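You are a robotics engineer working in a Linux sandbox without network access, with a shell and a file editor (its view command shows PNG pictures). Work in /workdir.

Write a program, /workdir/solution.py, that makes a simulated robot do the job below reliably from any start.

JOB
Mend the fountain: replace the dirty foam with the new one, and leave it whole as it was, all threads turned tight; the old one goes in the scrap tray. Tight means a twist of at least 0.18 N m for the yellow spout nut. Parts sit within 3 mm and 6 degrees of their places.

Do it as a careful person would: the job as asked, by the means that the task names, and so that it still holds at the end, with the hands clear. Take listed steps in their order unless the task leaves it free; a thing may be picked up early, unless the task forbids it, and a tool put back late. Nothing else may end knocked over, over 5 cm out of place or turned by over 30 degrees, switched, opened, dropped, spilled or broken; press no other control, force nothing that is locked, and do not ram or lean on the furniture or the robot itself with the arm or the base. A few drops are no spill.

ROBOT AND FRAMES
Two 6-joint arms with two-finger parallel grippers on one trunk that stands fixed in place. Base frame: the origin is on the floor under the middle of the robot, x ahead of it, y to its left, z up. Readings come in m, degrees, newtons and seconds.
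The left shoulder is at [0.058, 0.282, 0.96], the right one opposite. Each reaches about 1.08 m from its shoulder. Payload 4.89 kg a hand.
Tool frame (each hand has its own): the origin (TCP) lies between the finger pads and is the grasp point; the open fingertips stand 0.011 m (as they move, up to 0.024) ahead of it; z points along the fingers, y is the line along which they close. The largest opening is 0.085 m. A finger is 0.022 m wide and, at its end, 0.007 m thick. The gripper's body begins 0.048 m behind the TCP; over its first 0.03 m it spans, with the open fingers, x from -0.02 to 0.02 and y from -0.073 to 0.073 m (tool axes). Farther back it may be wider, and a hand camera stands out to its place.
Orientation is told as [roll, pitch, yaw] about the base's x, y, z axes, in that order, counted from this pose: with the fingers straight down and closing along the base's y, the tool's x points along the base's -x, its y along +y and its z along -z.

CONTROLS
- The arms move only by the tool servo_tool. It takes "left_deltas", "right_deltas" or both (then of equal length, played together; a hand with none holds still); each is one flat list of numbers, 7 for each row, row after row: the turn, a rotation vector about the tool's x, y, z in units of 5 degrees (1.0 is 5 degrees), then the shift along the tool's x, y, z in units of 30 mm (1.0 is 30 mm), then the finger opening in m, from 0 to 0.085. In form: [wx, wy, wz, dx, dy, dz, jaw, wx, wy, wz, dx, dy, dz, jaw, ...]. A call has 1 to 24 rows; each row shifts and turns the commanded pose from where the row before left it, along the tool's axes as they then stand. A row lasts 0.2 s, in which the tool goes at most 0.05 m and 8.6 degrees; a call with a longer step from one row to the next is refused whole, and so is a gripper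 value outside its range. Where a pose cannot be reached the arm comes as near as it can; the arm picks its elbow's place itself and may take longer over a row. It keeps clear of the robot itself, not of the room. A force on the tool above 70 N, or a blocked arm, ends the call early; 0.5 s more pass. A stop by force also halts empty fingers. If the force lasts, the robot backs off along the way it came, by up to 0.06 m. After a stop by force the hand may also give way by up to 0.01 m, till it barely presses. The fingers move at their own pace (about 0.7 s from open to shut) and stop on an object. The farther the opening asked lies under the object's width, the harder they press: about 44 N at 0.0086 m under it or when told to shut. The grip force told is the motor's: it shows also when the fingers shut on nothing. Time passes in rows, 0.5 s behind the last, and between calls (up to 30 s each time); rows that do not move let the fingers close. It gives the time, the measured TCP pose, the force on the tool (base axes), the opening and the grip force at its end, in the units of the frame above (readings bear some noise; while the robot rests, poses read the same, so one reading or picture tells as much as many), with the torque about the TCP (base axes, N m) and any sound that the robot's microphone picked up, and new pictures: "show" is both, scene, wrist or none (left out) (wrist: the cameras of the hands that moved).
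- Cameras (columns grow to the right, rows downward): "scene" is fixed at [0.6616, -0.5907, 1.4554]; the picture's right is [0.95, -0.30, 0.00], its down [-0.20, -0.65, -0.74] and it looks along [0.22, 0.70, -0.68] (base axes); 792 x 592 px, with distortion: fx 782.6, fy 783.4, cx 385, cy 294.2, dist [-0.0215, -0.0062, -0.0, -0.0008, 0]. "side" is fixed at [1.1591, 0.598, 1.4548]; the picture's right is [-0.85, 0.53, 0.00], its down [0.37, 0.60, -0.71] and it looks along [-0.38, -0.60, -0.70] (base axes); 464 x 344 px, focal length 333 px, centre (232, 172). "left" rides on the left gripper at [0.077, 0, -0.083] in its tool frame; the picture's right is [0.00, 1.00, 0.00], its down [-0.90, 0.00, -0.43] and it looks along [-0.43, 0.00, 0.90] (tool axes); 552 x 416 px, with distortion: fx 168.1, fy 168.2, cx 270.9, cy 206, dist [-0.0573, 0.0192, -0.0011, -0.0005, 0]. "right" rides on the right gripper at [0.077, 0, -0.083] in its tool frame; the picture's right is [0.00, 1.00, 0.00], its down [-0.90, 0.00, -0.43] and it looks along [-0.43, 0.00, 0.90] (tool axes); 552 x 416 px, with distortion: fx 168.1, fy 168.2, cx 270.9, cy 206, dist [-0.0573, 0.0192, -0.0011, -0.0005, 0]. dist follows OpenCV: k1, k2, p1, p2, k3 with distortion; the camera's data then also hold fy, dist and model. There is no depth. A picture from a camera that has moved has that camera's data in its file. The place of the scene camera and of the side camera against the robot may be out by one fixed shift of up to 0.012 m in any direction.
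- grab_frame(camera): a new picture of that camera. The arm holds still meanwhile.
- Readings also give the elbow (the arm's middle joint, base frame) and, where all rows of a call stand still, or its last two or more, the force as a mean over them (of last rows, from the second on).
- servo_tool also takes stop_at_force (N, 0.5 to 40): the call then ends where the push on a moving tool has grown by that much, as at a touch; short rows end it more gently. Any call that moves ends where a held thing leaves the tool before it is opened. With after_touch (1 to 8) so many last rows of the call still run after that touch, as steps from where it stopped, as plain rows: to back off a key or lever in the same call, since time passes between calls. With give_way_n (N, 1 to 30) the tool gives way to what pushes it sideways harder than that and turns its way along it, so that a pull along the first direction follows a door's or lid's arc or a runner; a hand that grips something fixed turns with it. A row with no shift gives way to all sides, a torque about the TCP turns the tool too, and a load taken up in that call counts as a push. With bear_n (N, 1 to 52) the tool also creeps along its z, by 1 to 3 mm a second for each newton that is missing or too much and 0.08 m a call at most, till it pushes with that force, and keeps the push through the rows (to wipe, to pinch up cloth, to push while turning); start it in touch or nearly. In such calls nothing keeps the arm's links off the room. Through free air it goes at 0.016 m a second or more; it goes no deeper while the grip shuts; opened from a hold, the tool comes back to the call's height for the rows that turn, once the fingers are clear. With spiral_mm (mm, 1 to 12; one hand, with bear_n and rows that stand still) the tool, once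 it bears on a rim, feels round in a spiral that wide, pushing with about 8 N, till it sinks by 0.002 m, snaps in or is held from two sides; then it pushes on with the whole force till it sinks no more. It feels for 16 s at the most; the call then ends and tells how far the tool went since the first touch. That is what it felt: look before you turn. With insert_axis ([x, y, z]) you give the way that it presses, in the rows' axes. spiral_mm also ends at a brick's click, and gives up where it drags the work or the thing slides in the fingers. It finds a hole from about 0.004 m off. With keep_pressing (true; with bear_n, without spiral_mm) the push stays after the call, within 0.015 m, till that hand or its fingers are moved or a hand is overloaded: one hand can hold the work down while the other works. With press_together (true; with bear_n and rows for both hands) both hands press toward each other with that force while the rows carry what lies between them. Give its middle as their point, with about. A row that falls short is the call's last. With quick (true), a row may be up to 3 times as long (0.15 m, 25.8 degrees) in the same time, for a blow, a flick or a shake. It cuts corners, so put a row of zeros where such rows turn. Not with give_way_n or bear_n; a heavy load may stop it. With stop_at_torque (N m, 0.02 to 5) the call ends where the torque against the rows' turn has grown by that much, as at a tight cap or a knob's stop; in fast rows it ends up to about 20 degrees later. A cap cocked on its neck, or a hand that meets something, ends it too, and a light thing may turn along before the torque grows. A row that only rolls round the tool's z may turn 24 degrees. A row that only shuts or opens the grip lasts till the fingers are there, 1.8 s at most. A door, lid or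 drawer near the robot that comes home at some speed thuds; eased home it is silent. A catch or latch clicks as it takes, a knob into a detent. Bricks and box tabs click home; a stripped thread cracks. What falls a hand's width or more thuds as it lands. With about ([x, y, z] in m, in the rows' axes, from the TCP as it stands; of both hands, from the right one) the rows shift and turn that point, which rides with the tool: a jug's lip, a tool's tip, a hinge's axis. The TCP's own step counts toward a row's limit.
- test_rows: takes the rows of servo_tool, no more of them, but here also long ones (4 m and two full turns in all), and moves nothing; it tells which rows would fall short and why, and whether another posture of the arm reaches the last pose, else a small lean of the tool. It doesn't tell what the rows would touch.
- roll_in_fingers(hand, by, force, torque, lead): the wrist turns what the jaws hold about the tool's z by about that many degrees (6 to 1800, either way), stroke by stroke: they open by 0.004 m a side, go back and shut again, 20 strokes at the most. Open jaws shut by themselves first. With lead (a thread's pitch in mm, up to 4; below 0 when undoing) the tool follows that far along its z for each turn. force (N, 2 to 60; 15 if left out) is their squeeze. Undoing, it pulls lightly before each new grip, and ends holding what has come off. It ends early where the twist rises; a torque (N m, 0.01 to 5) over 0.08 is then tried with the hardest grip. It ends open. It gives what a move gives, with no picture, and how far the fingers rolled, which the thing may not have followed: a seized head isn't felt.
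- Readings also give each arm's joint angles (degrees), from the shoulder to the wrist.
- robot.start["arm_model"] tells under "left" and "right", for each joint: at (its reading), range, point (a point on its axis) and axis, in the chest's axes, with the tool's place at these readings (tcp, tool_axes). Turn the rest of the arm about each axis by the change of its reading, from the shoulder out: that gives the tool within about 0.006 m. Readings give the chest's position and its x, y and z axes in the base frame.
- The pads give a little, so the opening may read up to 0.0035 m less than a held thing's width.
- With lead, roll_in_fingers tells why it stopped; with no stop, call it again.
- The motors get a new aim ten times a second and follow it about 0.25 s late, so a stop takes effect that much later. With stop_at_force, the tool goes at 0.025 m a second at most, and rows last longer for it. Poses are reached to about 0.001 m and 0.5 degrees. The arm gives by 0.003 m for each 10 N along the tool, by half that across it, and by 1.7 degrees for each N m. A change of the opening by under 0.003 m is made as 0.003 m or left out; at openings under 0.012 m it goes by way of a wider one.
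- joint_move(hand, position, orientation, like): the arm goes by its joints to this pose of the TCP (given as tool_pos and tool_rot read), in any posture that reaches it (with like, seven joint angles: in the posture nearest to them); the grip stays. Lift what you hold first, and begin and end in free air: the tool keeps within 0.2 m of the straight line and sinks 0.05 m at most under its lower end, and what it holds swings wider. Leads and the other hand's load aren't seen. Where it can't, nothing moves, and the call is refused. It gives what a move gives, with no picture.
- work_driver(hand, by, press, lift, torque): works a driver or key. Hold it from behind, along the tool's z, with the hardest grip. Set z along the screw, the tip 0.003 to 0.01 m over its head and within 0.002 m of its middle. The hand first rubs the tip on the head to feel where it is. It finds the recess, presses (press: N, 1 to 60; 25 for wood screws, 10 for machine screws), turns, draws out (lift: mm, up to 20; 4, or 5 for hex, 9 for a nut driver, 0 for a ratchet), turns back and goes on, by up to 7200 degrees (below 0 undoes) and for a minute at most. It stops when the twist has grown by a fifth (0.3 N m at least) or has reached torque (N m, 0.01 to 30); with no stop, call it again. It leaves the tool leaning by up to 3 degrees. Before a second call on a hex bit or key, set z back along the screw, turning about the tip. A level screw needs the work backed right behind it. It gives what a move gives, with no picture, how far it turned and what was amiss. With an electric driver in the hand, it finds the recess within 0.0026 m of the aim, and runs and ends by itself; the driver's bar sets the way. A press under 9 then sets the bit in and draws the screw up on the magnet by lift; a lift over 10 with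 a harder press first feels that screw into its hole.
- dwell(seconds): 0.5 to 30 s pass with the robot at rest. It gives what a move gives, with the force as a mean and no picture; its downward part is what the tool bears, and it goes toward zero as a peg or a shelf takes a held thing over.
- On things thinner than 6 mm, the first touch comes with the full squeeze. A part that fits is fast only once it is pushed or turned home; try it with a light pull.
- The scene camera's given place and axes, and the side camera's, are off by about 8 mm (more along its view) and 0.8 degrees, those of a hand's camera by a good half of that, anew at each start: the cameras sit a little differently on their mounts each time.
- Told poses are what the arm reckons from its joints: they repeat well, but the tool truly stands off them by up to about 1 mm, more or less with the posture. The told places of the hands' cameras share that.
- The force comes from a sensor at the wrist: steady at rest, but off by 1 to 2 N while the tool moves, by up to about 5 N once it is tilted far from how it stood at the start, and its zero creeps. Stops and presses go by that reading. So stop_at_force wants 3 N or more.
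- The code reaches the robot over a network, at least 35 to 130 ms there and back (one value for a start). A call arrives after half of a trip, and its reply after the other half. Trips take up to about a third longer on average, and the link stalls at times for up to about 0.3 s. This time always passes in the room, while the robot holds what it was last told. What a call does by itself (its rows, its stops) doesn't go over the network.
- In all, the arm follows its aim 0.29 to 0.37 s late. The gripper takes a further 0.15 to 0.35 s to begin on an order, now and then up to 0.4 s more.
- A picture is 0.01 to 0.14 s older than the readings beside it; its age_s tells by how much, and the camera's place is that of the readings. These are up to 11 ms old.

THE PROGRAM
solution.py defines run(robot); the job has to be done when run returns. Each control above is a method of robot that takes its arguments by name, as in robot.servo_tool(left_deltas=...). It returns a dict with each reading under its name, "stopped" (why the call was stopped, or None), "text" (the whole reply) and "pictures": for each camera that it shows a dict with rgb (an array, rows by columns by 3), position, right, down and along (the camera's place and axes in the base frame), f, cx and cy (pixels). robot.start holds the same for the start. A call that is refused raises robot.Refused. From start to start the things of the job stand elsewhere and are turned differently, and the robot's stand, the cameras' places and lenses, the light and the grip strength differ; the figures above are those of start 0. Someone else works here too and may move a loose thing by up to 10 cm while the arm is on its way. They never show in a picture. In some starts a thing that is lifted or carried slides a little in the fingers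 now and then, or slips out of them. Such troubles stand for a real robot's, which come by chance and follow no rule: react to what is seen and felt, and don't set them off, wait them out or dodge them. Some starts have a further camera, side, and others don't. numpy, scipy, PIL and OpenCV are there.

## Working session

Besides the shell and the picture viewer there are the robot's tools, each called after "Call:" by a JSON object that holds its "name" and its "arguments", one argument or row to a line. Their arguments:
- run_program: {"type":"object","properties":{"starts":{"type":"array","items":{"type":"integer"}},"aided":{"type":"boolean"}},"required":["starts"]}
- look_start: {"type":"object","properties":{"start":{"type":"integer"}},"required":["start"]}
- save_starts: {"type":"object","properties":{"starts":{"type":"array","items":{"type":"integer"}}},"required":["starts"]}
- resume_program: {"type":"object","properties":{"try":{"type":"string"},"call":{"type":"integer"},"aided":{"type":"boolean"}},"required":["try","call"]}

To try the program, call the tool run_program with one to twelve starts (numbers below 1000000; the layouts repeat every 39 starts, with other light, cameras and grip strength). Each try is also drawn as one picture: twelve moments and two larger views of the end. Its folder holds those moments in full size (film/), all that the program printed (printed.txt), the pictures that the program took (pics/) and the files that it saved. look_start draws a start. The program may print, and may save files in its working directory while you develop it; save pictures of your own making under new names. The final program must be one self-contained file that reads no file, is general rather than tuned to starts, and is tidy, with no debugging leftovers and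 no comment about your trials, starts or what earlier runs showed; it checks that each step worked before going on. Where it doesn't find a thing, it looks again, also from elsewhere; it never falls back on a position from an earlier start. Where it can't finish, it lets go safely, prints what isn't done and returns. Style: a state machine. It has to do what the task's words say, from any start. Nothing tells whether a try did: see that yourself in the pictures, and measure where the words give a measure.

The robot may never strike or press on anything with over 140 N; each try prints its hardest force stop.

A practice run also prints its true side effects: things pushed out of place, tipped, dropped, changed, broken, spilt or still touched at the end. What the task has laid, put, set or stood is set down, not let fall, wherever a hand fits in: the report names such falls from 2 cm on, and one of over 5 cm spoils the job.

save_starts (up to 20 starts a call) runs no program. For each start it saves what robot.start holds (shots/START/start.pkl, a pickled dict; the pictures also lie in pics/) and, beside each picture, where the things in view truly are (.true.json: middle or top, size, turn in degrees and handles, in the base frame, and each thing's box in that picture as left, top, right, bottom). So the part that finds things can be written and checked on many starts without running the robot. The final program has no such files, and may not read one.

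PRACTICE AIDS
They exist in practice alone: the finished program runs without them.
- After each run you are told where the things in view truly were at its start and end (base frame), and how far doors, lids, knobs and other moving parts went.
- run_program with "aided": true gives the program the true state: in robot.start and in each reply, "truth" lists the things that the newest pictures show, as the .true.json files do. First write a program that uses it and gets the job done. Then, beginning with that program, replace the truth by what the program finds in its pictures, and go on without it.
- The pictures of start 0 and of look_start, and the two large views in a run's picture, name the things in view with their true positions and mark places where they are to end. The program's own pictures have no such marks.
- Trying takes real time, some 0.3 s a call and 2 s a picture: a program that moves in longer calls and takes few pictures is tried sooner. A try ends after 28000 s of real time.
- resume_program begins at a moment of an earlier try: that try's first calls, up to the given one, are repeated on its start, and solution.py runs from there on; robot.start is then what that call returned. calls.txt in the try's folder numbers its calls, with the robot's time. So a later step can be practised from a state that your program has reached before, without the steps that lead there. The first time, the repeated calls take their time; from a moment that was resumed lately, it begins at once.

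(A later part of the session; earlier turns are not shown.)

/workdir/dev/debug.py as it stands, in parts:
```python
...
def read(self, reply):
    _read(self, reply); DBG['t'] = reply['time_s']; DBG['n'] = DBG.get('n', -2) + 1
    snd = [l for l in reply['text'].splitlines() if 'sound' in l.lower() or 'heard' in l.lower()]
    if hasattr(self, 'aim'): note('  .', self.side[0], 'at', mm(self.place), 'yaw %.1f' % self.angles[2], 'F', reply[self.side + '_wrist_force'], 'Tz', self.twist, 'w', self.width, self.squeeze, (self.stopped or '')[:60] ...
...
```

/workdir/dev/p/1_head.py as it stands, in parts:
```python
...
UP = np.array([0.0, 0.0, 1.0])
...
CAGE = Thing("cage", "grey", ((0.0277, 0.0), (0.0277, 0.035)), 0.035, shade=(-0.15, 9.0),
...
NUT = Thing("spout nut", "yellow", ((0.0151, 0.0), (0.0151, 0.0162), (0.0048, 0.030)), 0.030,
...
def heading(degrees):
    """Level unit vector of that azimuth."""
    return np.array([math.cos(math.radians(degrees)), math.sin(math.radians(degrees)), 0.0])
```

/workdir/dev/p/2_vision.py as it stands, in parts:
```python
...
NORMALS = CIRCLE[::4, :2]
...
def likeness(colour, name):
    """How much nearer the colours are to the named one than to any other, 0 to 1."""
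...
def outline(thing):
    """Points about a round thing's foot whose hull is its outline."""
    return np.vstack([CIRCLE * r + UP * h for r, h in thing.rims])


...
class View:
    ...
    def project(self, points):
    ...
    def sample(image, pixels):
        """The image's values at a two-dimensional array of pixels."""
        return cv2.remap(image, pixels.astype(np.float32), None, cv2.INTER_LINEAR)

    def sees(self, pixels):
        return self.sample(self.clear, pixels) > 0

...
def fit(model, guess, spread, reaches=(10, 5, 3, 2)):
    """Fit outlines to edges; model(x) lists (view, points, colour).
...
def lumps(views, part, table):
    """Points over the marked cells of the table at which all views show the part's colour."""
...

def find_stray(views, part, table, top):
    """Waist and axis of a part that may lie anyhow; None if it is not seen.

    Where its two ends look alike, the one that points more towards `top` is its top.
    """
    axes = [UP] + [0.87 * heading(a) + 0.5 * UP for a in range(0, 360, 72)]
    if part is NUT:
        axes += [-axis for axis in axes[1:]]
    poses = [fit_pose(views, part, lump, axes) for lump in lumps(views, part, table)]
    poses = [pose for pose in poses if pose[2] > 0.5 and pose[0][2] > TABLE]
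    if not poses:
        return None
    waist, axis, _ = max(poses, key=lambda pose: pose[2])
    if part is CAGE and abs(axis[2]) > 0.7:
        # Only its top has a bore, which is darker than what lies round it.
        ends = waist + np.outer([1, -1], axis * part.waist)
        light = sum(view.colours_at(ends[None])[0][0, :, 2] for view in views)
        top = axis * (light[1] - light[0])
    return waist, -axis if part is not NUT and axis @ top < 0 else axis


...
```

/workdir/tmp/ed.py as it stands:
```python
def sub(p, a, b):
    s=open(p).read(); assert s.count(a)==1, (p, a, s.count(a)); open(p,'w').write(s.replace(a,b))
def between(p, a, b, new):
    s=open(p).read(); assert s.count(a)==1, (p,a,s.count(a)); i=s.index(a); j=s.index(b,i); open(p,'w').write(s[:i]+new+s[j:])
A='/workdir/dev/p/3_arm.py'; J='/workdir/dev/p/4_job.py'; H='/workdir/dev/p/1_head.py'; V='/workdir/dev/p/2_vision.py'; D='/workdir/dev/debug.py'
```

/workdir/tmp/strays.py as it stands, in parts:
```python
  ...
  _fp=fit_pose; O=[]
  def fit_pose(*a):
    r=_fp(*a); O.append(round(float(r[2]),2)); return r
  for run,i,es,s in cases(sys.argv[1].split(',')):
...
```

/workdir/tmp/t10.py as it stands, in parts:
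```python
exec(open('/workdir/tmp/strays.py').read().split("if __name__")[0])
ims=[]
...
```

```bash
cd /workdir && python - <<'E'
exec(open('tmp/ed.py').read())
between(V,'def fit_pose(','def find_stray(','''def posed(part, pose):
    """A part's outline at a pose: the place of its waist, then a rotation vector."""
    return pose[:3] + Rotation.from_rotvec(pose[3:6]).apply(outline(part)[::6] - UP * part.waist)


def fit_pose(views, part, lump):
    """The pose in which a part best covers its colour round a lump, and how well it fits."""
    square = np.stack(np.mgrid[-20:21, -20:21], -1)
    samples, shown = [], []
    for view in views:
        step = view.lens["f"] * (part.radius + 0.005) / ((lump - view.eye) @ view.axes[:, 2]) / 12
        pixels = view.project(lump) + square * step
        seen = view.sees(pixels)
        samples.append((view, step, pixels[seen] @ NORMALS[::2].T))
        shown += list(likeness(view.sample(view.colour, pixels), part.colour)[seen])
    shown = np.array(shown)

    def misses(pose):
        points = posed(part, pose)
        outside = [(along - (view.project(points) @ NORMALS[::2].T).max(0)).max(1) / step
                   for view, step, along in samples]
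        return np.append(np.clip(0.5 - np.concatenate(outside) / 2, 0, 1) - shown, pose[5])

    tilts = (1.0, 2.0) if part is NUT else (1.0,)
    turns = [np.zeros(3)] + [tilt * heading(a) for tilt in tilts for a in range(0, 360, 72)]
    fits = [optimize.least_squares(misses, [*lump, *turn], x_scale=[0.003] * 3 + [0.2] * 3,
                                   max_nfev=25, ftol=1e-3) for turn in turns]
    # Seen end on, an upright nut looks like one on its tip, where it could not stay.
    best = min(fits, key=lambda found: found.cost * (1 + (np.linalg.norm(found.x[3:]) > 2.6)))
    pose, match = fit(lambda pose: [(view, posed(part, pose), part.colour) for view in views], best.x,
                      [0.01] * 3 + [0.01 if part is NUT else 0.3] * 2 + [0.001], reaches=(5, 3, 3, 2))
    return pose, match * (1 - np.abs(best.fun).sum() / (shown.sum() + 300))


''')
between(V,'''    axes = [UP] + [0.87''','''    if part is CAGE and abs''','''    fits = [fit_pose(views, part, lump) for lump in lumps(views, part, table)]
    pose, match = max(fits, key=lambda found: found[1], default=(None, 0.0))
    if match < 0.4:
        return None
    waist, axis = pose[:3], Rotation.from_rotvec(pose[3:]).apply(UP)
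''')
s=open('tmp/strays.py').read().replace("float(r[2])","float(r[1])")
open('tmp/strays.py','w').write(s)
E
python tmp/strays.py 023 ' '
```

```text
023_start0 11 spout nut tilt 20 true 11 [-0.47  0.03 -1.84] [0.66] 4.0s
023_start0 14 spout nut tilt 5 true 0 [-0.1   0.34 -2.91] [0.95] 3.8s
023_start0 20 dish tilt 4 true 0 [-0.41  0.98  1.01] [0.83, 0.16, 0.07] 4.3s
023_start0 26 cartridge tilt 78 true 90 [-1.   -2.24  1.16] [0.59, 0.06, 0.07, 0.03] 6.2s
023_start1 14 spout nut tilt 83 true 90 [-0.57 -0.42 -0.78] [0.9] 2.9s
023_start1 17 spout nut tilt 5 true 0 [-0.7  -0.79 -0.63] [0.95] 3.8s
023_start1 23 dish tilt 1 true 0 [ 0.91 -1.19  1.03] [0.83, 0.12, 0.13] 4.3s
023_start1 29 cartridge tilt 86 true 90 [-1.09  1.62 -1.48] [0.67, 0.06, 0.0, 0.08] 7.9s
023_start1 32 cartridge tilt 13 true 0 [-0.84 -0.59  0.88] [0.9, 0.03, 0.06, 0.07] 6.8s
023_start1 41 cage tilt 9 true 0 [-0.07 -1.41  1.94] [0.84, 0.07, 0.1, 0.1] 6.9s
023_start1 47 dirty foam tilt 50 true 25 [ 1.88 -0.54 -3.5 ] [0.68, 0.12, 0.09, 0.11] 5.1s
023_start1 50 dirty foam tilt 5 true 0 [ 0.02  0.45 -1.09] [0.91, 0.1, 0.19] 4.6s
023_start2 11 spout nut tilt 2 true 0 [ 0.64 -0.34 -1.11] [0.86] 3.8s
023_start2 14 spout nut tilt 7 true 0 [-0.64 -0.44 -1.19] [0.92] 4.2s
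023_start2 20 dish None 76 [0.34]
023_start2 26 dish None 76 [0.16]
023_start2 95 cartridge tilt 86 true 90 [ 0.47 -1.7   1.71] [0.27, 0.62, 0.05, 0.06] 8.1s
023_start2 100 cage tilt 9 true 0 [-0.57 -1.37  2.86] [0.86, 0.08, 0.28, 0.05] 6.7s
023_start3 14 spout nut tilt 24 true 126 [-0.73  3.05  2.91] [0.81] 3.5s
023_start3 17 spout nut tilt 87 true 90 [ 0.59  1.33 -2.53] [0.91] 4.8s
023_start3 26 dish tilt 5 true 0 [-1.46  2.46  1.98] [0.66] 2.0s
023_start3 32 cartridge tilt 86 true 90 [-0.28  0.77 -0.56] [0.47, 0.0, 0.04, 0.03] 7.4s
023_start4 11 spout nut tilt 21 true 20 [-0.03 -0.49 -0.89] [0.86] 3.8s
023_start4 14 spout nut tilt 5 true 0 [-0.27  0.53 -1.98] [0.95] 4.4s
023_start4 20 dish tilt 3 true 0 [-0.86 -1.43  0.94] [0.84, 0.07] 3.5s
023_start4 26 cartridge tilt 52 true 53 [ 0.07  0.95 -0.27] [0.72, 0.09, 0.06, 0.06] 7.5s
023_start4 29 cartridge tilt 13 true 0 [ 0.03 -0.15  0.66] [0.94, 0.3, 0.16, 0.0] 6.6s
023_start4 35 cage tilt 59 true 120 [ 0.01 -0.16 -0.29] [0.8, 0.04, 0.07] 5.8s
023_start4 38 cage tilt 177 true 180 [-0.2  -0.91  1.71] [0.83, 0.08, 0.12, 0.28] 6.8s
023_start4 41 cage tilt 91 true 90 [-0.59 -0.33 -1.54] [0.93, 0.05, 0.08, 0.27] 6.9s
023_start4 54 dirty foam tilt 16 true 16 [-0.12  0.3  -1.57] [0.75, 0.0, 0.04, 0.19] 6.4s
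023_start4 66 dirty foam tilt 87 true 90 [ 0.04 -1.55 -5.1 ] [0.7, 0.09, 0.1, 0.1] 7.0s
023_start4 102 dirty foam tilt 4 true 0 [-0.08 -0.87 -1.43] [0.89, 0.09, 0.12, 0.03] 6.4s
023_start5 11 spout nut tilt 1 true 0 [ 0.02  0.24 -1.47] [0.95] 5.0s
023_start5 17 dish None 0 [0.38]
023_start5 20 dish tilt 3 true 0 [-0.03 -0.66  0.41] [0.75, 0.1] 3.7s
023_start5 26 cartridge tilt 40 true 140 [0.17 0.65 0.93] [0.7, 0.26, 0.04, 0.05] 5.4s
023_start5 89 cage tilt 56 true 127 [-0.44  0.21 -1.32] [0.59, 0.28, 0.37, 0.04] 6.1s
023_start5 95 dirty foam tilt 90 true 90 [ 0.2   1.72 -0.75] [0.61, 0.06, 0.06] 3.7s
023_start5 98 dirty foam tilt 87 true 90 [ 1.54 -0.69 -4.75] [0.73, 0.05, 0.06] 4.6s
```

```bash
cd /workdir && ls && cat build.sh && wc -l dev/p/*.py dev/p_v1/*.py && cat dev/p/1_head.py
```

```text
build.sh
dev
pics
runs
shots
solution.py
start0
tmp
#!/bin/bash
cd /workdir; cat dev/p/[1-9]_*.py > dev/final.py
if [ "$1" = final ]; then cp dev/final.py solution.py; else cat dev/final.py dev/debug.py > solution.py; fi
python -c "import ast;ast.parse(open('solution.py').read())" && wc -l solution.py
    90 dev/p/1_head.py
   346 dev/p/2_vision.py
   195 dev/p/3_arm.py
   621 dev/p/4_job.py
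    85 dev/p_v1/1_head.py
   279 dev/p_v1/2_vision.py
   192 dev/p_v1/3_arm.py
   522 dev/p_v1/4_job.py
  2330 total
"""Replace the foam of a dog fountain.

One arm unscrews the spout nut, lifts the parts off the fountain's pipe and sets
them on free spots of the table; then it threads them back over the new foam and
tightens the nut. The other arm helps where the first does not reach. Everything
is found with the hand cameras. `Job` is the state machine: each state is a
method that returns the next one.
"""
import copy
import itertools
import math
from dataclasses import dataclass

import cv2
import numpy as np
from scipy import ndimage, optimize
from scipy.spatial.transform import Rotation

# ------------------------------------------------------------------- the things

UP = np.array([0.0, 0.0, 1.0])
TABLE = 0.74        # height of the table's top
TABLE_EDGE = 0.62   # the table begins a little nearer than this
PIPE_TOP = 0.132    # this and the other heights count from the table
SHOULDER = 0.117    # where the pipe narrows to its threaded stud
THREAD = 0.008      # how far the nut travels on its thread
PITCH = 0.0013
TIGHT = 0.30        # N m; well over the twist asked, well under what turns the bowl
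LEAN = 32.0         # degrees; keeps the palm off the pipe and the camera over it


@dataclass(frozen=True)
class Thing:
    """A thing of the job. A place is always that of the middle of its foot."""
    name: str
    colour: str
    rims: tuple                 # (radius, height) of the circles that make its outline
    height: float
    shade: tuple = (-9.0, 9.0)  # its log brightness against the table's
    seat: float = 0.0           # height of its foot in the whole fountain
    grasp: float = 0.0          # height of the grip over its foot
    waist: float = 0.0          # the same for a grip from the side
    width: float = 0.0          # its width there
    lean: float = LEAN          # of the hand that takes it
    soft: bool = False

    @property
    def radius(self):
        return max(self.rims)[0]


FOAM_RIMS = ((0.0219, 0.0), (0.0219, 0.028))
BOWL = Thing("bowl", "teal", ((0.077, 0.0), (0.0898, 0.0543)), 0.055)
PUMP = Thing("pump", "grey", ((0.026, 0.008), (0.026, 0.030)), 0.030)
PIPE = Thing("pipe", "grey", ((0.006, 0.030), (0.006, PIPE_TOP)), PIPE_TOP)
TRAY = Thing("scrap tray", "grey", ((0.055, 0.02),), 0.02)
OLD_FOAM = Thing("dirty foam", "brown", FOAM_RIMS, 0.028,
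                 seat=0.030, grasp=0.021, waist=0.014, width=0.044, soft=True)
NEW_FOAM = Thing("new foam", "blue", FOAM_RIMS, 0.028,
                 seat=0.030, grasp=0.021, waist=0.014, width=0.044, soft=True)
CAGE = Thing("cage", "grey", ((0.0277, 0.0), (0.0277, 0.035)), 0.035, shade=(-0.15, 9.0),
             seat=0.030, grasp=0.025, waist=0.0175, width=0.055)
CARTRIDGE = Thing("cartridge", "grey", ((0.0259, 0.0), (0.0259, 0.022)), 0.022,
                  shade=(-9.0, -0.15), seat=0.065, grasp=0.021, waist=0.011, width=0.051)
DISH = Thing("dish", "grey", ((0.0579, 0.0142),), 0.030, shade=(-0.15, 9.0),
             seat=0.087, grasp=0.030, waist=0.022, width=0.030)
NUT = Thing("spout nut", "yellow", ((0.0151, 0.0), (0.0151, 0.0162), (0.0048, 0.030)), 0.030,
            seat=0.117, grasp=0.0185, waist=0.012, width=0.030, lean=0.0)
WORN = [OLD_FOAM, CAGE, CARTRIDGE, DISH, NUT]
MENDED = [NEW_FOAM, CAGE, CARTRIDGE, DISH, NUT]


class Setback(Exception):
    """A step did not work as planned; the job goes on in the state `then`, or takes stock."""

    def __init__(self, text, then=None):
        super().__init__(text)
        self.then = then


def gap(a, b):
    """Level distance between two points."""
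    return math.hypot(a[0] - b[0], a[1] - b[1])


def heading(degrees):
    """Level unit vector of that azimuth."""
    return np.array([math.cos(math.radians(degrees)), math.sin(math.radians(degrees)), 0.0])
```

```bash
cd /workdir && cat dev/p/2_vision.py
```

```text
# ----------------------------------------------------------------------- vision

# ln(red / green) and ln(blue / green), both counted from the table's.
COLOURS = {"table": (0.0, 0.0), "teal": (-0.17, 0.23), "blue": (-0.48, 0.46),
           "yellow": (0.27, -0.7), "grey": (0.1, 0.15), "brown": (0.23, -0.09)}
CIRCLE = np.array([heading(a) for a in range(360)])
NORMALS = CIRCLE[::4, :2]


def level_grid(xs, ys, z):
    return np.stack(np.meshgrid(xs, ys, [z], indexing="ij"), -1)[:, :, 0]


MAP_CELL = 0.005
TABLE_GRID = level_grid(np.arange(0.5, 1.2, MAP_CELL), np.arange(-0.6, 0.8, MAP_CELL), TABLE)


def likeness(colour, name):
    """How much nearer the colours are to the named one than to any other, 0 to 1."""
    away = {key: np.hypot(colour[..., 0] - a, colour[..., 1] - b)
            for key, (a, b) in COLOURS.items()}
    own = away.pop(name)
    other = np.min(list(away.values()), 0)
    return np.clip(0.5 + (other - own) / (other + own + 1e-6), 0, 1)


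def commonest(colours):
    """The commonest hue among the colours, with its usual brightness."""
    if not len(colours):
        return 0.0
    edges = np.arange(-0.6, 0.6, 0.01)
    count = cv2.GaussianBlur(np.histogram2d(*colours.T[:2], [edges, edges])[0], (0, 0), 1.5)
    hue = edges[list(np.unravel_index(count.argmax(), count.shape))] + 0.005
    away = np.linalg.norm(colours[:, :2] - hue, axis=1)
    return np.median(colours[away < away.min() + 0.05], 0)


def outline(thing):
    """Points about a round thing's foot whose hull is its outline."""
    return np.vstack([CIRCLE * r + UP * h for r, h in thing.rims])


def fingertip(width):
    """How far the fingertips stand ahead of the TCP at an opening."""
    return math.sqrt(0.0572 ** 2 - (width / 2 - 0.0049) ** 2) - 0.0321


def hand_blocks(width):
    """Corners, in the tool frame, of convex blocks that cover the gripper."""
    tip, half = fingertip(width), width / 2
    one_side = [
        [(0.011, half, tip), (0.011, half + 0.008, tip),
         (0.011, half, tip - 0.04), (0.012, half + 0.014, tip - 0.04)],
        [(0.014, half, tip - 0.038), (0.014, half + 0.026, tip - 0.036),
         (0.014, half + 0.034, tip - 0.052), (0.02, 0.073, -0.08), (0.02, 0.01, -0.08)],
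        [(0.02, half - 0.003, tip - 0.044), (0.02, half + 0.014, tip - 0.042),
         (0.02, 0.03, -0.08), (0.02, 0.004, -0.08)],
        [(0.013, 0.0, -0.05), (0.013, 0.03, -0.05), (0.028, 0.04, -0.07),
         (0.05, 0.12, -0.085), (0.05, 0.0, -0.085)]]
    return [np.array([(sx * x, sy * y, z) for x, y, z in block for sx in (-1, 1)])
            for block in one_side for sy in (-1, 1)]


class View:
    """A picture of a hand camera, with its colours balanced and the hand masked out."""

    def __init__(self, picture, pos, rot, width, mount):
        self.lens = picture
        self.rgb = picture["rgb"].astype(np.float32)
        self.told_eye = np.array(picture["position"])
        self.told_axes = np.array([picture["right"], picture["down"], picture["along"]]).T
        self.set_mount(mount)
        self.clear = np.ones(self.rgb.shape[:2], np.uint8)
        self.clear[[0, -1]] = self.clear[:, [0, -1]] = 0
        for block in hand_blocks(width):
            self.hide(pos + np.vstack([block, (block[:, None] + block).reshape(-1, 3) / 2]) @ rot.T)
        red, green, blue = np.moveaxis(cv2.GaussianBlur(self.rgb, (0, 0), 0.7) + 4, -1, 0)
        self.colour = np.log(np.stack([red / green, blue / green, (red + green + blue) / 3], -1))
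        colour, seen = self.colours_at(TABLE_GRID)
        self.colour -= commonest(colour[seen & (TABLE_GRID[..., 0] > TABLE_EDGE)])

    def set_mount(self, mount):
        """Correct the camera's told place by a shift and a turn in its own axes."""
        self.eye = self.told_eye + self.told_axes @ mount[:3]
        self.axes = self.told_axes @ Rotation.from_rotvec(mount[3:]).as_matrix()
        return self

    def hide(self, points):
        hull = cv2.convexHull(self.project(points).round().astype(np.int32))
        cv2.fillConvexPoly(self.clear, hull, 0)
        cv2.polylines(self.clear, [hull], True, 0, 4)

    def without(self, points):
        """The same view with the hull of these points masked out too."""
        view = copy.copy(self)
        view.clear = self.clear.copy()
        view.hide(points)
        return view

    def project(self, points):
        lens = self.lens
        local = (points - self.eye) @ self.axes
        depth = np.maximum(local[..., 2], 1e-3)
        x, y = local[..., 0] / depth, local[..., 1] / depth
        k1, k2, p1, p2, k3 = lens.get("dist", np.zeros(5))
        r = np.minimum(x * x + y * y, 6.0)
        gain = 1 + r * (k1 + r * (k2 + r * k3))
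        u = lens["cx"] + lens["f"] * (x * gain + 2 * p1 * x * y + p2 * (r + 2 * x * x))
        v = lens["cy"] + lens.get("fy", lens["f"]) * (y * gain + 2 * p2 * x * y + p1 * (r + 2 * y * y))
        return np.clip(np.stack([u, v], -1), -3000, 3000)

    @staticmethod
    def sample(image, pixels):
        """The image's values at a two-dimensional array of pixels."""
        return cv2.remap(image, pixels.astype(np.float32), None, cv2.INTER_LINEAR)

    def sees(self, pixels):
        return self.sample(self.clear, pixels) > 0

    def colours_at(self, grid):
        pixels = self.project(grid)
        return self.sample(self.colour, pixels), self.sees(pixels)

    def edges(self, points, colour, reach):
        """Where a colour ends near the outline of the points, along each of the NORMALS.

        Returns the outline's points (as indices), the edge's pixels, which edges
        were found, and which parts of the outline are in sight.
        """
        pixels = self.project(points)
        index = np.argmax(pixels @ NORMALS.T, 0)
        steps = np.arange(-reach - 2, reach + 2.01, 0.25)
        rays = pixels[index][:, None] + steps[:, None] * NORMALS[:, None]
        like = likeness(self.sample(self.colour, rays), colour)
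        fall = like[:, :-16] - like[:, 16:]
        best = np.argmax(fall + like[:, 5:-11] - like[:, 11:-5], 1)
        edge = pixels[index] + steps[best + 8, None] * NORMALS
        seen = self.sees(np.stack([edge, pixels[index]], 1)).all(1)
        found = seen & (fall[np.arange(len(best)), best] > 0.4)
        if found.any():
            edge += self.edge_shift(edge, found)[:, None] * NORMALS
        return index, edge, found, seen

    def edge_shift(self, edge, found):
        """Shift to where half of the background shows, whatever the light on the thing."""
        steps = np.arange(-4, 4.01, 0.25)
        rgb = self.sample(self.rgb, edge[:, None] + steps[:, None] * NORMALS[:, None])
        inner, outer = steps <= -2.5, steps >= 2.5
        own = np.median(rgb[found][:, inner].mean(1), 0) + 1e-3
        own /= np.linalg.norm(own)
        ground = rgb[:, outer].mean(1)
        ground -= np.outer(ground @ own, own)
        share = np.einsum("nsc,nc->ns", rgb, ground) / ((ground ** 2).sum(1)[:, None] + 1e-6)
        base = share[:, inner].mean(1, keepdims=True)
        share = np.clip((share - base) / np.maximum(1 - base, 0.2), 0, 1)
        return (0.5 - share[:, np.abs(steps) <= 2.5]).sum(1) * 0.25


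def fit(model, guess, spread, reaches=(10, 5, 3, 2)):
    """Fit outlines to edges; model(x) lists (view, points, colour).

    Returns x and the share of the outlines in sight that lies on an edge.
    """
    guess, weight = np.array(guess, float), np.array(spread, float) ** -2
    x = guess.copy()

    def misses(x, edges):
        return np.concatenate([((view.project(points[index]) - edge) * NORMALS).sum(1)[found]
                               for (view, points, _), (index, edge, found, _) in zip(model(x), edges)])

    for reach in reaches:
        edges = [view.edges(points, colour, reach) for view, points, colour in model(x)]
        if sum(found.sum() for _, _, found, _ in edges) < 10:
            return guess, 0.0
        for _ in range(4):
            miss = misses(x, edges)
            slope = np.stack([misses(x + d, edges) - miss for d in np.eye(len(x)) * 1e-5], 1) / 1e-5
            trust = 4 / (1 + (miss / max(0.35, 2 * np.median(np.abs(miss)))) ** 2) ** 2
            x -= np.linalg.solve(slope.T @ (slope * trust[:, None]) + np.diag(weight),
                                 slope.T @ (trust * miss) + weight * (x - guess))
    in_sight = sum(seen.sum() for _, _, _, seen in edges)
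    return x, (np.abs(misses(x, edges)) < 1.0).sum() / max(in_sight, 30 * len(edges))


def measure(view, thing, place, spread=(0.01, 0.01, 1e-5), points=None):
    """The exact place of an upright round thing that is about there, and how well it fits."""
    points = outline(thing) if points is None else points
    return fit(lambda x: [(view, x + points, thing.colour)], place, spread)


def patches(view, thing, around, span):
    """Places near `around` that show the thing's colour in its shape and size, with scores."""
    radius, top = max(thing.rims)
    level = around[2] + np.mean([h for _, h in thing.rims])
    cell = radius / 14 * (view.eye[2] - level) / (view.eye[2] - around[2] - top)
    steps = np.arange(-span - 22 * cell, span + 22 * cell, cell)
    grid = level_grid(around[0] + steps, around[1] + steps, level)
    colour, seen = view.colours_at(grid)
    in_shade = (colour[..., 2] > thing.shade[0]) & (colour[..., 2] < thing.shade[1])
    own, ground = likeness(colour, thing.colour) * in_shade, likeness(colour, "table")
    if thing is BOWL:
        own = own + 0.7 * likeness(colour, "grey")      # the dish covers much of it
    else:
        ground = ground + likeness(colour, "teal") + (span < 0.05) * likeness(colour, "grey")
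    own, ground = own * seen, ground * seen

    def mean(image, ring):
        return cv2.filter2D(image.astype(np.float32), -1, ring / ring.sum(),
                            borderType=cv2.BORDER_CONSTANT)

    def scores(size):
        inside, outside = (size > 0.5) & (size <= 1), (size > 1) & (size < 1.4)
        seen_in, seen_out = (np.maximum(mean(seen, ring), 0.35) for ring in (inside, outside))
        contrast = mean(own, inside) / seen_in - mean(own, outside) / seen_out
        return (contrast - 0.15 * (2 - seen_in - seen_out)) * (mean(ground, outside) > 0.3 * seen_out)

    u, v = np.mgrid[-28:29, -28:29] / 14
    if thing is TRAY:
        score = np.max([scores(np.maximum(abs(c * u + s * v), abs(c * v - s * u)))
                        for c, s, _ in CIRCLE[:90:9]], 0)
    else:
        score = scores(np.hypot(u, v))
    peaks = (score > 0.25) & (score == cv2.dilate(score, np.ones((21, 21), np.uint8)))
    found = [(np.array([x, y, around[2]]), s) for (x, y, _), s in zip(grid[peaks], score[peaks])]
    return sorted(found, key=lambda patch: -patch[1])[:3]


def locate(views, thing, around, span):
    """Place of an upright thing within `span` of `around`, at that height; None if not seen."""
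    best, best_score = None, 0.72 if thing is TRAY else 0.2
    for view in views:
        for place, score in patches(view, thing, around, span):
            if thing is not TRAY:
                free, match = measure(view, thing, place, (0.01, 0.01, 0.003))
                sized = abs(free[2] - around[2]) < 0.06 * np.linalg.norm(view.eye - free)
                score *= match * sized * (match > (0.35 if thing is BOWL else 0.5))
                place, _ = measure(view, thing, [*free[:2], around[2]])
            if score > best_score and gap(place, around) < span:
                best, best_score = place, score
    return best


def lumps(views, part, table):
    """Points over the marked cells of the table at which all views show the part's colour."""
    grid = TABLE_GRID[:, :, None] + np.arange(0.008, 0.15, MAP_CELL)[:, None] * UP
    votes = count = 0
    for view in views:
        colour, seen = view.colours_at(grid.reshape(len(grid), -1, 3))
        votes, count = votes + likeness(colour, part.colour) * seen, count + seen
    solid = ((votes / np.maximum(count, 2)) ** 4).reshape(grid.shape[:3])
    size = part.radius / MAP_CELL
    score = (ndimage.gaussian_filter(solid, size / 2, mode="constant")
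             - ndimage.gaussian_filter(solid, [size * 1.5, size * 1.5, size / 2], mode="constant"))
    peaks = (score > 0.1) & (score == ndimage.maximum_filter(score, 7)) & table[..., None]
    return grid[peaks][np.argsort(-score[peaks])][:4]


def posed(part, pose):
    """A part's outline at a pose: the place of its waist, then a rotation vector."""
    return pose[:3] + Rotation.from_rotvec(pose[3:6]).apply(outline(part)[::6] - UP * part.waist)


def fit_pose(views, part, lump):
    """The pose in which a part best covers its colour round a lump, and how well it fits."""
    square = np.stack(np.mgrid[-20:21, -20:21], -1)
    samples, shown = [], []
    for view in views:
        step = view.lens["f"] * (part.radius + 0.005) / ((lump - view.eye) @ view.axes[:, 2]) / 12
        pixels = view.project(lump) + square * step
        seen = view.sees(pixels)
        samples.append((view, step, pixels[seen] @ NORMALS[::2].T))
        shown += list(likeness(view.sample(view.colour, pixels), part.colour)[seen])
    shown = np.array(shown)

    def misses(pose):
        points = posed(part, pose)
        outside = [(along - (view.project(points) @ NORMALS[::2].T).max(0)).max(1) / step
                   for view, step, along in samples]
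        return np.append(np.clip(0.5 - np.concatenate(outside) / 2, 0, 1) - shown, pose[5])

    tilts = (1.0, 2.0) if part is NUT else (1.0,)
    turns = [np.zeros(3)] + [tilt * heading(a) for tilt in tilts for a in range(0, 360, 72)]
    fits = [optimize.least_squares(misses, [*lump, *turn], x_scale=[0.003] * 3 + [0.2] * 3,
                                   max_nfev=25, ftol=1e-3) for turn in turns]
    # Seen end on, an upright nut looks like one on its tip, where it could not stay.
    best = min(fits, key=lambda found: found.cost * (1 + (np.linalg.norm(found.x[3:]) > 2.6)))
    pose, match = fit(lambda pose: [(view, posed(part, pose), part.colour) for view in views], best.x,
                      [0.01] * 3 + [0.01 if part is NUT else 0.3] * 2 + [0.001], reaches=(5, 3, 3, 2))
    return pose, match * (1 - np.abs(best.fun).sum() / (shown.sum() + 300))


def find_stray(views, part, table, top):
    """Waist and axis of a part that may lie anyhow; None if it is not seen.

    Where its two ends look alike, the one that points more towards `top` is its top.
    """
    fits = [fit_pose(views, part, lump) for lump in lumps(views, part, table)]
    pose, match = max(fits, key=lambda found: found[1], default=(None, 0.0))
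    if match < 0.4:
        return None
    waist, axis = pose[:3], Rotation.from_rotvec(pose[3:]).apply(UP)
    if part is CAGE and abs(axis[2]) > 0.7:
        # Only its top has a bore, which is darker than what lies round it.
        ends = waist + np.outer([1, -1], axis * part.waist)
        light = sum(view.colours_at(ends[None])[0][0, :, 2] for view in views)
        top = axis * (light[1] - light[0])
    return waist, -axis if part is not NUT and axis @ top < 0 else axis


def fit_fountain(views, place, mount, place_spread):
    """Fit the place of the whole fountain together with the mount of the views' camera."""
    shapes = [(outline(thing) + UP * thing.seat, thing.colour) for thing in (BOWL, DISH, NUT)]

    def model(x):
        return [(view, x[:3] + points, colour)
                for view in [copy.copy(view).set_mount(x[3:]) for view in views]
                for points, colour in shapes]

    x, match = fit(model, [*place, *mount], [*place_spread, *[0.003] * 3, *[0.007] * 3],
                   reaches=(12, 8, 5, 3, 2))
    return x[:3], x[3:], match


class TableMap:
    """Which spots of the table were seen bare, and which hold something else."""

    def __init__(self, views, places):
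        bare = np.zeros(TABLE_GRID.shape[:2], bool)
        shown = bare.copy()
        for view in views:
            colour, seen = view.colours_at(TABLE_GRID)
            sure = seen & (cv2.blur(likeness(colour, "table") * seen, (3, 3)) > 0.8)
            bare |= sure
            shown |= seen
        for thing, place in places.items():
            bare |= np.hypot(*np.moveaxis(TABLE_GRID - place, -1, 0)[:2]) < 1.45 * thing.radius + 0.015
        bare = cv2.medianBlur(bare.astype(np.uint8), 3)
        self.room = cv2.distanceTransform(np.pad(bare, 1), cv2.DIST_L2, 5)[1:-1, 1:-1] * MAP_CELL
        # What is not table beyond the fountain may stand up, as the leaflet does.
        beyond = TABLE_GRID[..., 0] > places[BOWL][0]
        self.walls = TABLE_GRID[shown & beyond & (bare == 0)][::3]

    def spots(self, room):
        return TABLE_GRID[::3, ::3][self.room[::3, ::3] > room]
```

```bash
cd /workdir && cat dev/p/3_arm.py
```

```text
# ------------------------------------------------------------------------- arms

FINGERS_DOWN = np.diag([-1.0, 1.0, -1.0])
CARRY = TABLE + PIPE_TOP + 0.022    # height at which a part's foot clears everything
MAX_STRETCH = 0.80                  # from the shoulder to the wrist
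LEANS = (-35, 55)                   # between these the hand keeps off the table
WAIST = 0.014 * UP                  # a part's waist in a grip from the side, in the tool frame
MAX_ROLL = 162.0                    # of the last joint; a full stroke is nine flats of the nut


def tool_axes(yaw, lean):
    """A positive lean takes the wrist towards the azimuth `yaw` and the camera over the fingers."""
    return Rotation.from_euler("ZY", [yaw, lean], degrees=True).as_matrix() @ FINGERS_DOWN


def grasp_point(part):
    """The foot of a well held part, in the tool frame."""
    return tool_axes(0, part.lean).T @ (-part.grasp * UP) + 0.008 * UP


class Arm:
    """One arm. Its moves are given for `point`, a point that rides with the tool."""

    def __init__(self, robot, side):
        self.robot, self.side = robot, side
        self.sign = 1 if side == "left" else -1
        self.base = np.add(robot.start["chest position"], [0.06, 0.42 * self.sign, 0.0])
        self.mount = np.zeros(6)
        self.point = np.zeros(3)
        self.load = None
        self.level = 0.0    # the lean at which the load is to be set down
        self.jaw = 0.085
        self.yaw = 0.0
        self.read(robot.start)
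        self.sync()

    def read(self, reply):
        self.pos = np.array(reply[self.side + "_tool_pos"])
        self.angles = reply[self.side + "_tool_rot"]
        self.rot = Rotation.from_euler("xyz", self.angles, degrees=True).as_matrix() @ FINGERS_DOWN
        self.width = reply[self.side + "_width"]
        self.squeeze = reply[self.side + "_finger_force"]
        self.force = np.array(reply[self.side + "_wrist_force"])
        self.twist = reply[self.side + "_ft_torque"][2]
        self.stopped = reply["stopped"]

    def sync(self):
        """Take the measured pose for the commanded one."""
        self.aim, self.axes = self.pos.copy(), self.rot
        self.yaw += (self.angles[2] - self.yaw + 180) % 360 - 180
        self.lean = self.angles[1]

    @property
    def place(self):
        """Where `point` is."""
        return self.pos + self.rot @ self.point

    @property
    def goal(self):
        """Where `point` was told to be."""
        return self.aim + self.axes @ self.point

    def posture(self, pos, axes):
        """For a TCP pose: the arm's stretch, its azimuth and the wrist's joints."""
        along = axes[:, 2]
        wrist = pos - 0.242 * along
        out = wrist - self.base
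        azimuth = math.degrees(math.atan2(out[1], out[0])
                               + self.sign * math.asin(0.134 / max(gap(wrist, self.base), 0.134)))
        across = heading(azimuth + 90)
        link = np.cross(along, across)
        bend = wrist - 0.1 * link / np.linalg.norm(link)
        stretch = math.hypot((bend - self.base) @ heading(azimuth), bend[2] - self.base[2])
        return stretch, azimuth, [wrist] + [bend + self.sign * d * across for d in (0, 0.065, 0.13)]

    def azimuth(self, place):
        """The yaw at which the last joint is in the middle of its range over a place."""
        return self.posture(place, FINGERS_DOWN)[1]

    def body(self, pos, axes, opening):
        """Spheres (x, y, z, radius) that cover the hand and the wrist."""
        tip, half = fingertip(opening), opening / 2
        spheres = [(0, 0, -0.08, 0.034), (0, 0, -0.13, 0.045), (0, 0, -0.18, 0.045),
                   (0.082, 0, -0.092, 0.022), (-0.045, 0, -0.09, 0.02), (-0.045, 0, -0.12, 0.02)]
        for s in (-1, 1):
            spheres += [(0, s * (half + 0.002), tip - 0.008, 0.011),
                        (0, s * (half + 0.018), tip - 0.045, 0.016), (0, s * 0.055, -0.07, 0.022)]
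        return np.array([[*(pos + axes @ sphere[:3]), sphere[3]] for sphere in spheres]
                        + [[*joint, 0.06] for joint in self.posture(pos, axes)[2]])

    def send(self, poses, **options):
        rows, aim, axes = [], self.aim, self.axes
        for pos, rot in poses:
            turn = np.degrees(Rotation.from_matrix(axes.T @ rot).as_rotvec())
            shift = np.round(axes.T @ (pos - aim), 4)   # rows count in tenths of a millimetre
            rows += np.round([*turn / 5, *shift / 0.03, self.jaw], 6).tolist()
            aim, axes = aim + axes @ shift, rot
        self.read(self.robot.servo_tool(**{self.side + "_deltas": rows}, **options))
        self.aim, self.axes = poses[-1]

    def move(self, place=None, yaw=None, lean=None, step=0.035, turn=8.0, **stop):
        """Move `point` in a straight line. Returns False if the given stop ended the move."""
        start = np.array([*self.goal, self.yaw, self.lean])
        end = np.array([*(self.goal if place is None else place),
                        self.yaw if yaw is None else yaw, self.lean if lean is None else lean])
        change = np.abs(end - start)
        if change[[0, 1, 4]].max() > 1e-6 or np.abs(self.point[:2]).max() > 1e-6:
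            turn = min(turn, 8.0)   # only a pure roll may be quicker
        count = math.ceil(max(np.linalg.norm(change[:3]) / step, math.hypot(*change[3:]) / turn, 1))
        path = list(np.linspace(start, end, count + 1)) + ([] if stop else [end])
        if np.allclose(self.axes, tool_axes(self.yaw, self.lean)):
            del path[0]
        poses = [(p[:3] - tool_axes(*p[3:]) @ self.point, tool_axes(*p[3:])) for p in path]
        for first in range(0, len(poses), 24):
            self.send(poses[first:first + 24], **stop)
            self.yaw, self.lean = path[first:first + 24][-1][3:]
            if not self.stopped:
                continue
            if not stop or ("left the tool" in self.stopped and not self.holds(self.load)):
                self.sync()
                raise Setback(f"the {self.side} arm stopped: {self.stopped}")
            self.aim = np.array([*self.aim[:2], self.pos[2]])
            if "stop_at_torque" in stop:
                self.yaw += (self.angles[2] - self.yaw + 180) % 360 - 180
                self.axes = tool_axes(self.yaw, self.lean)
            return False
        return True

    def go(self, place, yaw=None, lean=None):
        """Move through free air and make good what the arm is off by."""
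        yaw, lean = self.yaw if yaw is None else yaw, self.lean if lean is None else lean
        self.move(place, yaw, lean)
        askew = Rotation.from_matrix(self.rot.T @ self.axes).magnitude()
        if np.linalg.norm(self.place - place) > 0.0005 or askew > math.radians(0.4):
            self.sync()
            self.move(place, yaw, lean)
        if np.linalg.norm(self.place - place) > 0.005:
            self.sync()
            raise Setback(f"the {self.side} arm falls short")

    def rise(self):
        if self.goal[2] < CARRY - 0.002:
            self.move([*self.goal[:2], CARRY], step=0.02)

    def hover(self, place, yaw=None, lean=None):
        """Go over a place, above all that stands on the table."""
        self.rise()
        if yaw is not None and abs(yaw - self.yaw) > 200 and max(abs(self.lean), abs(lean or 0)) > 5:
            # A leaning wrist would swing out of reach: turn it upright, nearer to the shoulder.
            out = self.goal - self.base
            near = self.base + out * min(1.0, 0.7 / gap(self.goal, self.base))
            leaning = self.lean
            self.move([*near[:2], CARRY + 0.05], lean=0.0)
            self.move(yaw=yaw)
            lean = leaning if lean is None else lean
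        self.go(np.array([*place[:2], max(place[2], CARRY)]), yaw, lean)

    def feel(self, height, gently=False):
        """Go straight up or down to a height. Returns False if something is in the way."""
        return self.move([*self.goal[:2], height], step=0.002 if gently else 0.005,
                         stop_at_force=3.5 if gently else 5.0)

    def ease(self, free_force):
        """Give way to a push from the side; `free_force` is what the wrist reads without one."""
        push = (self.force - free_force) * (1 - UP)
        if np.linalg.norm(push) > 1.0:
            self.move(self.goal + np.clip(0.0002 * push, -0.001, 0.001))

    def grip(self, opening):
        """Set the fingers, and wait until they are there or press on something."""
        self.jaw = opening
        for _ in range(4):
            self.send([(self.aim, self.axes)])
            if self.stopped:
                self.sync()
            elif abs(self.width - opening) < 0.0025 or self.squeeze > 15:
                break

    def holds(self, part):
        """Whether something like that part is between the fingers."""
        if part is None:
            return False
        return self.squeeze > 0.4 if part.soft else self.width > self.jaw + 0.003

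    def look(self):
        picture = self.robot.grab_frame(camera=self.side)["pictures"][self.side]
        return View(picture, self.pos, self.rot, self.width, self.mount)

    def rest(self):
        """Draw the empty hand back, out of the other's way."""
        self.rise()
        self.point = np.zeros(3)
        self.move([0.45, 0.5 * self.sign, 1.05], 0.0, 0.0)
```

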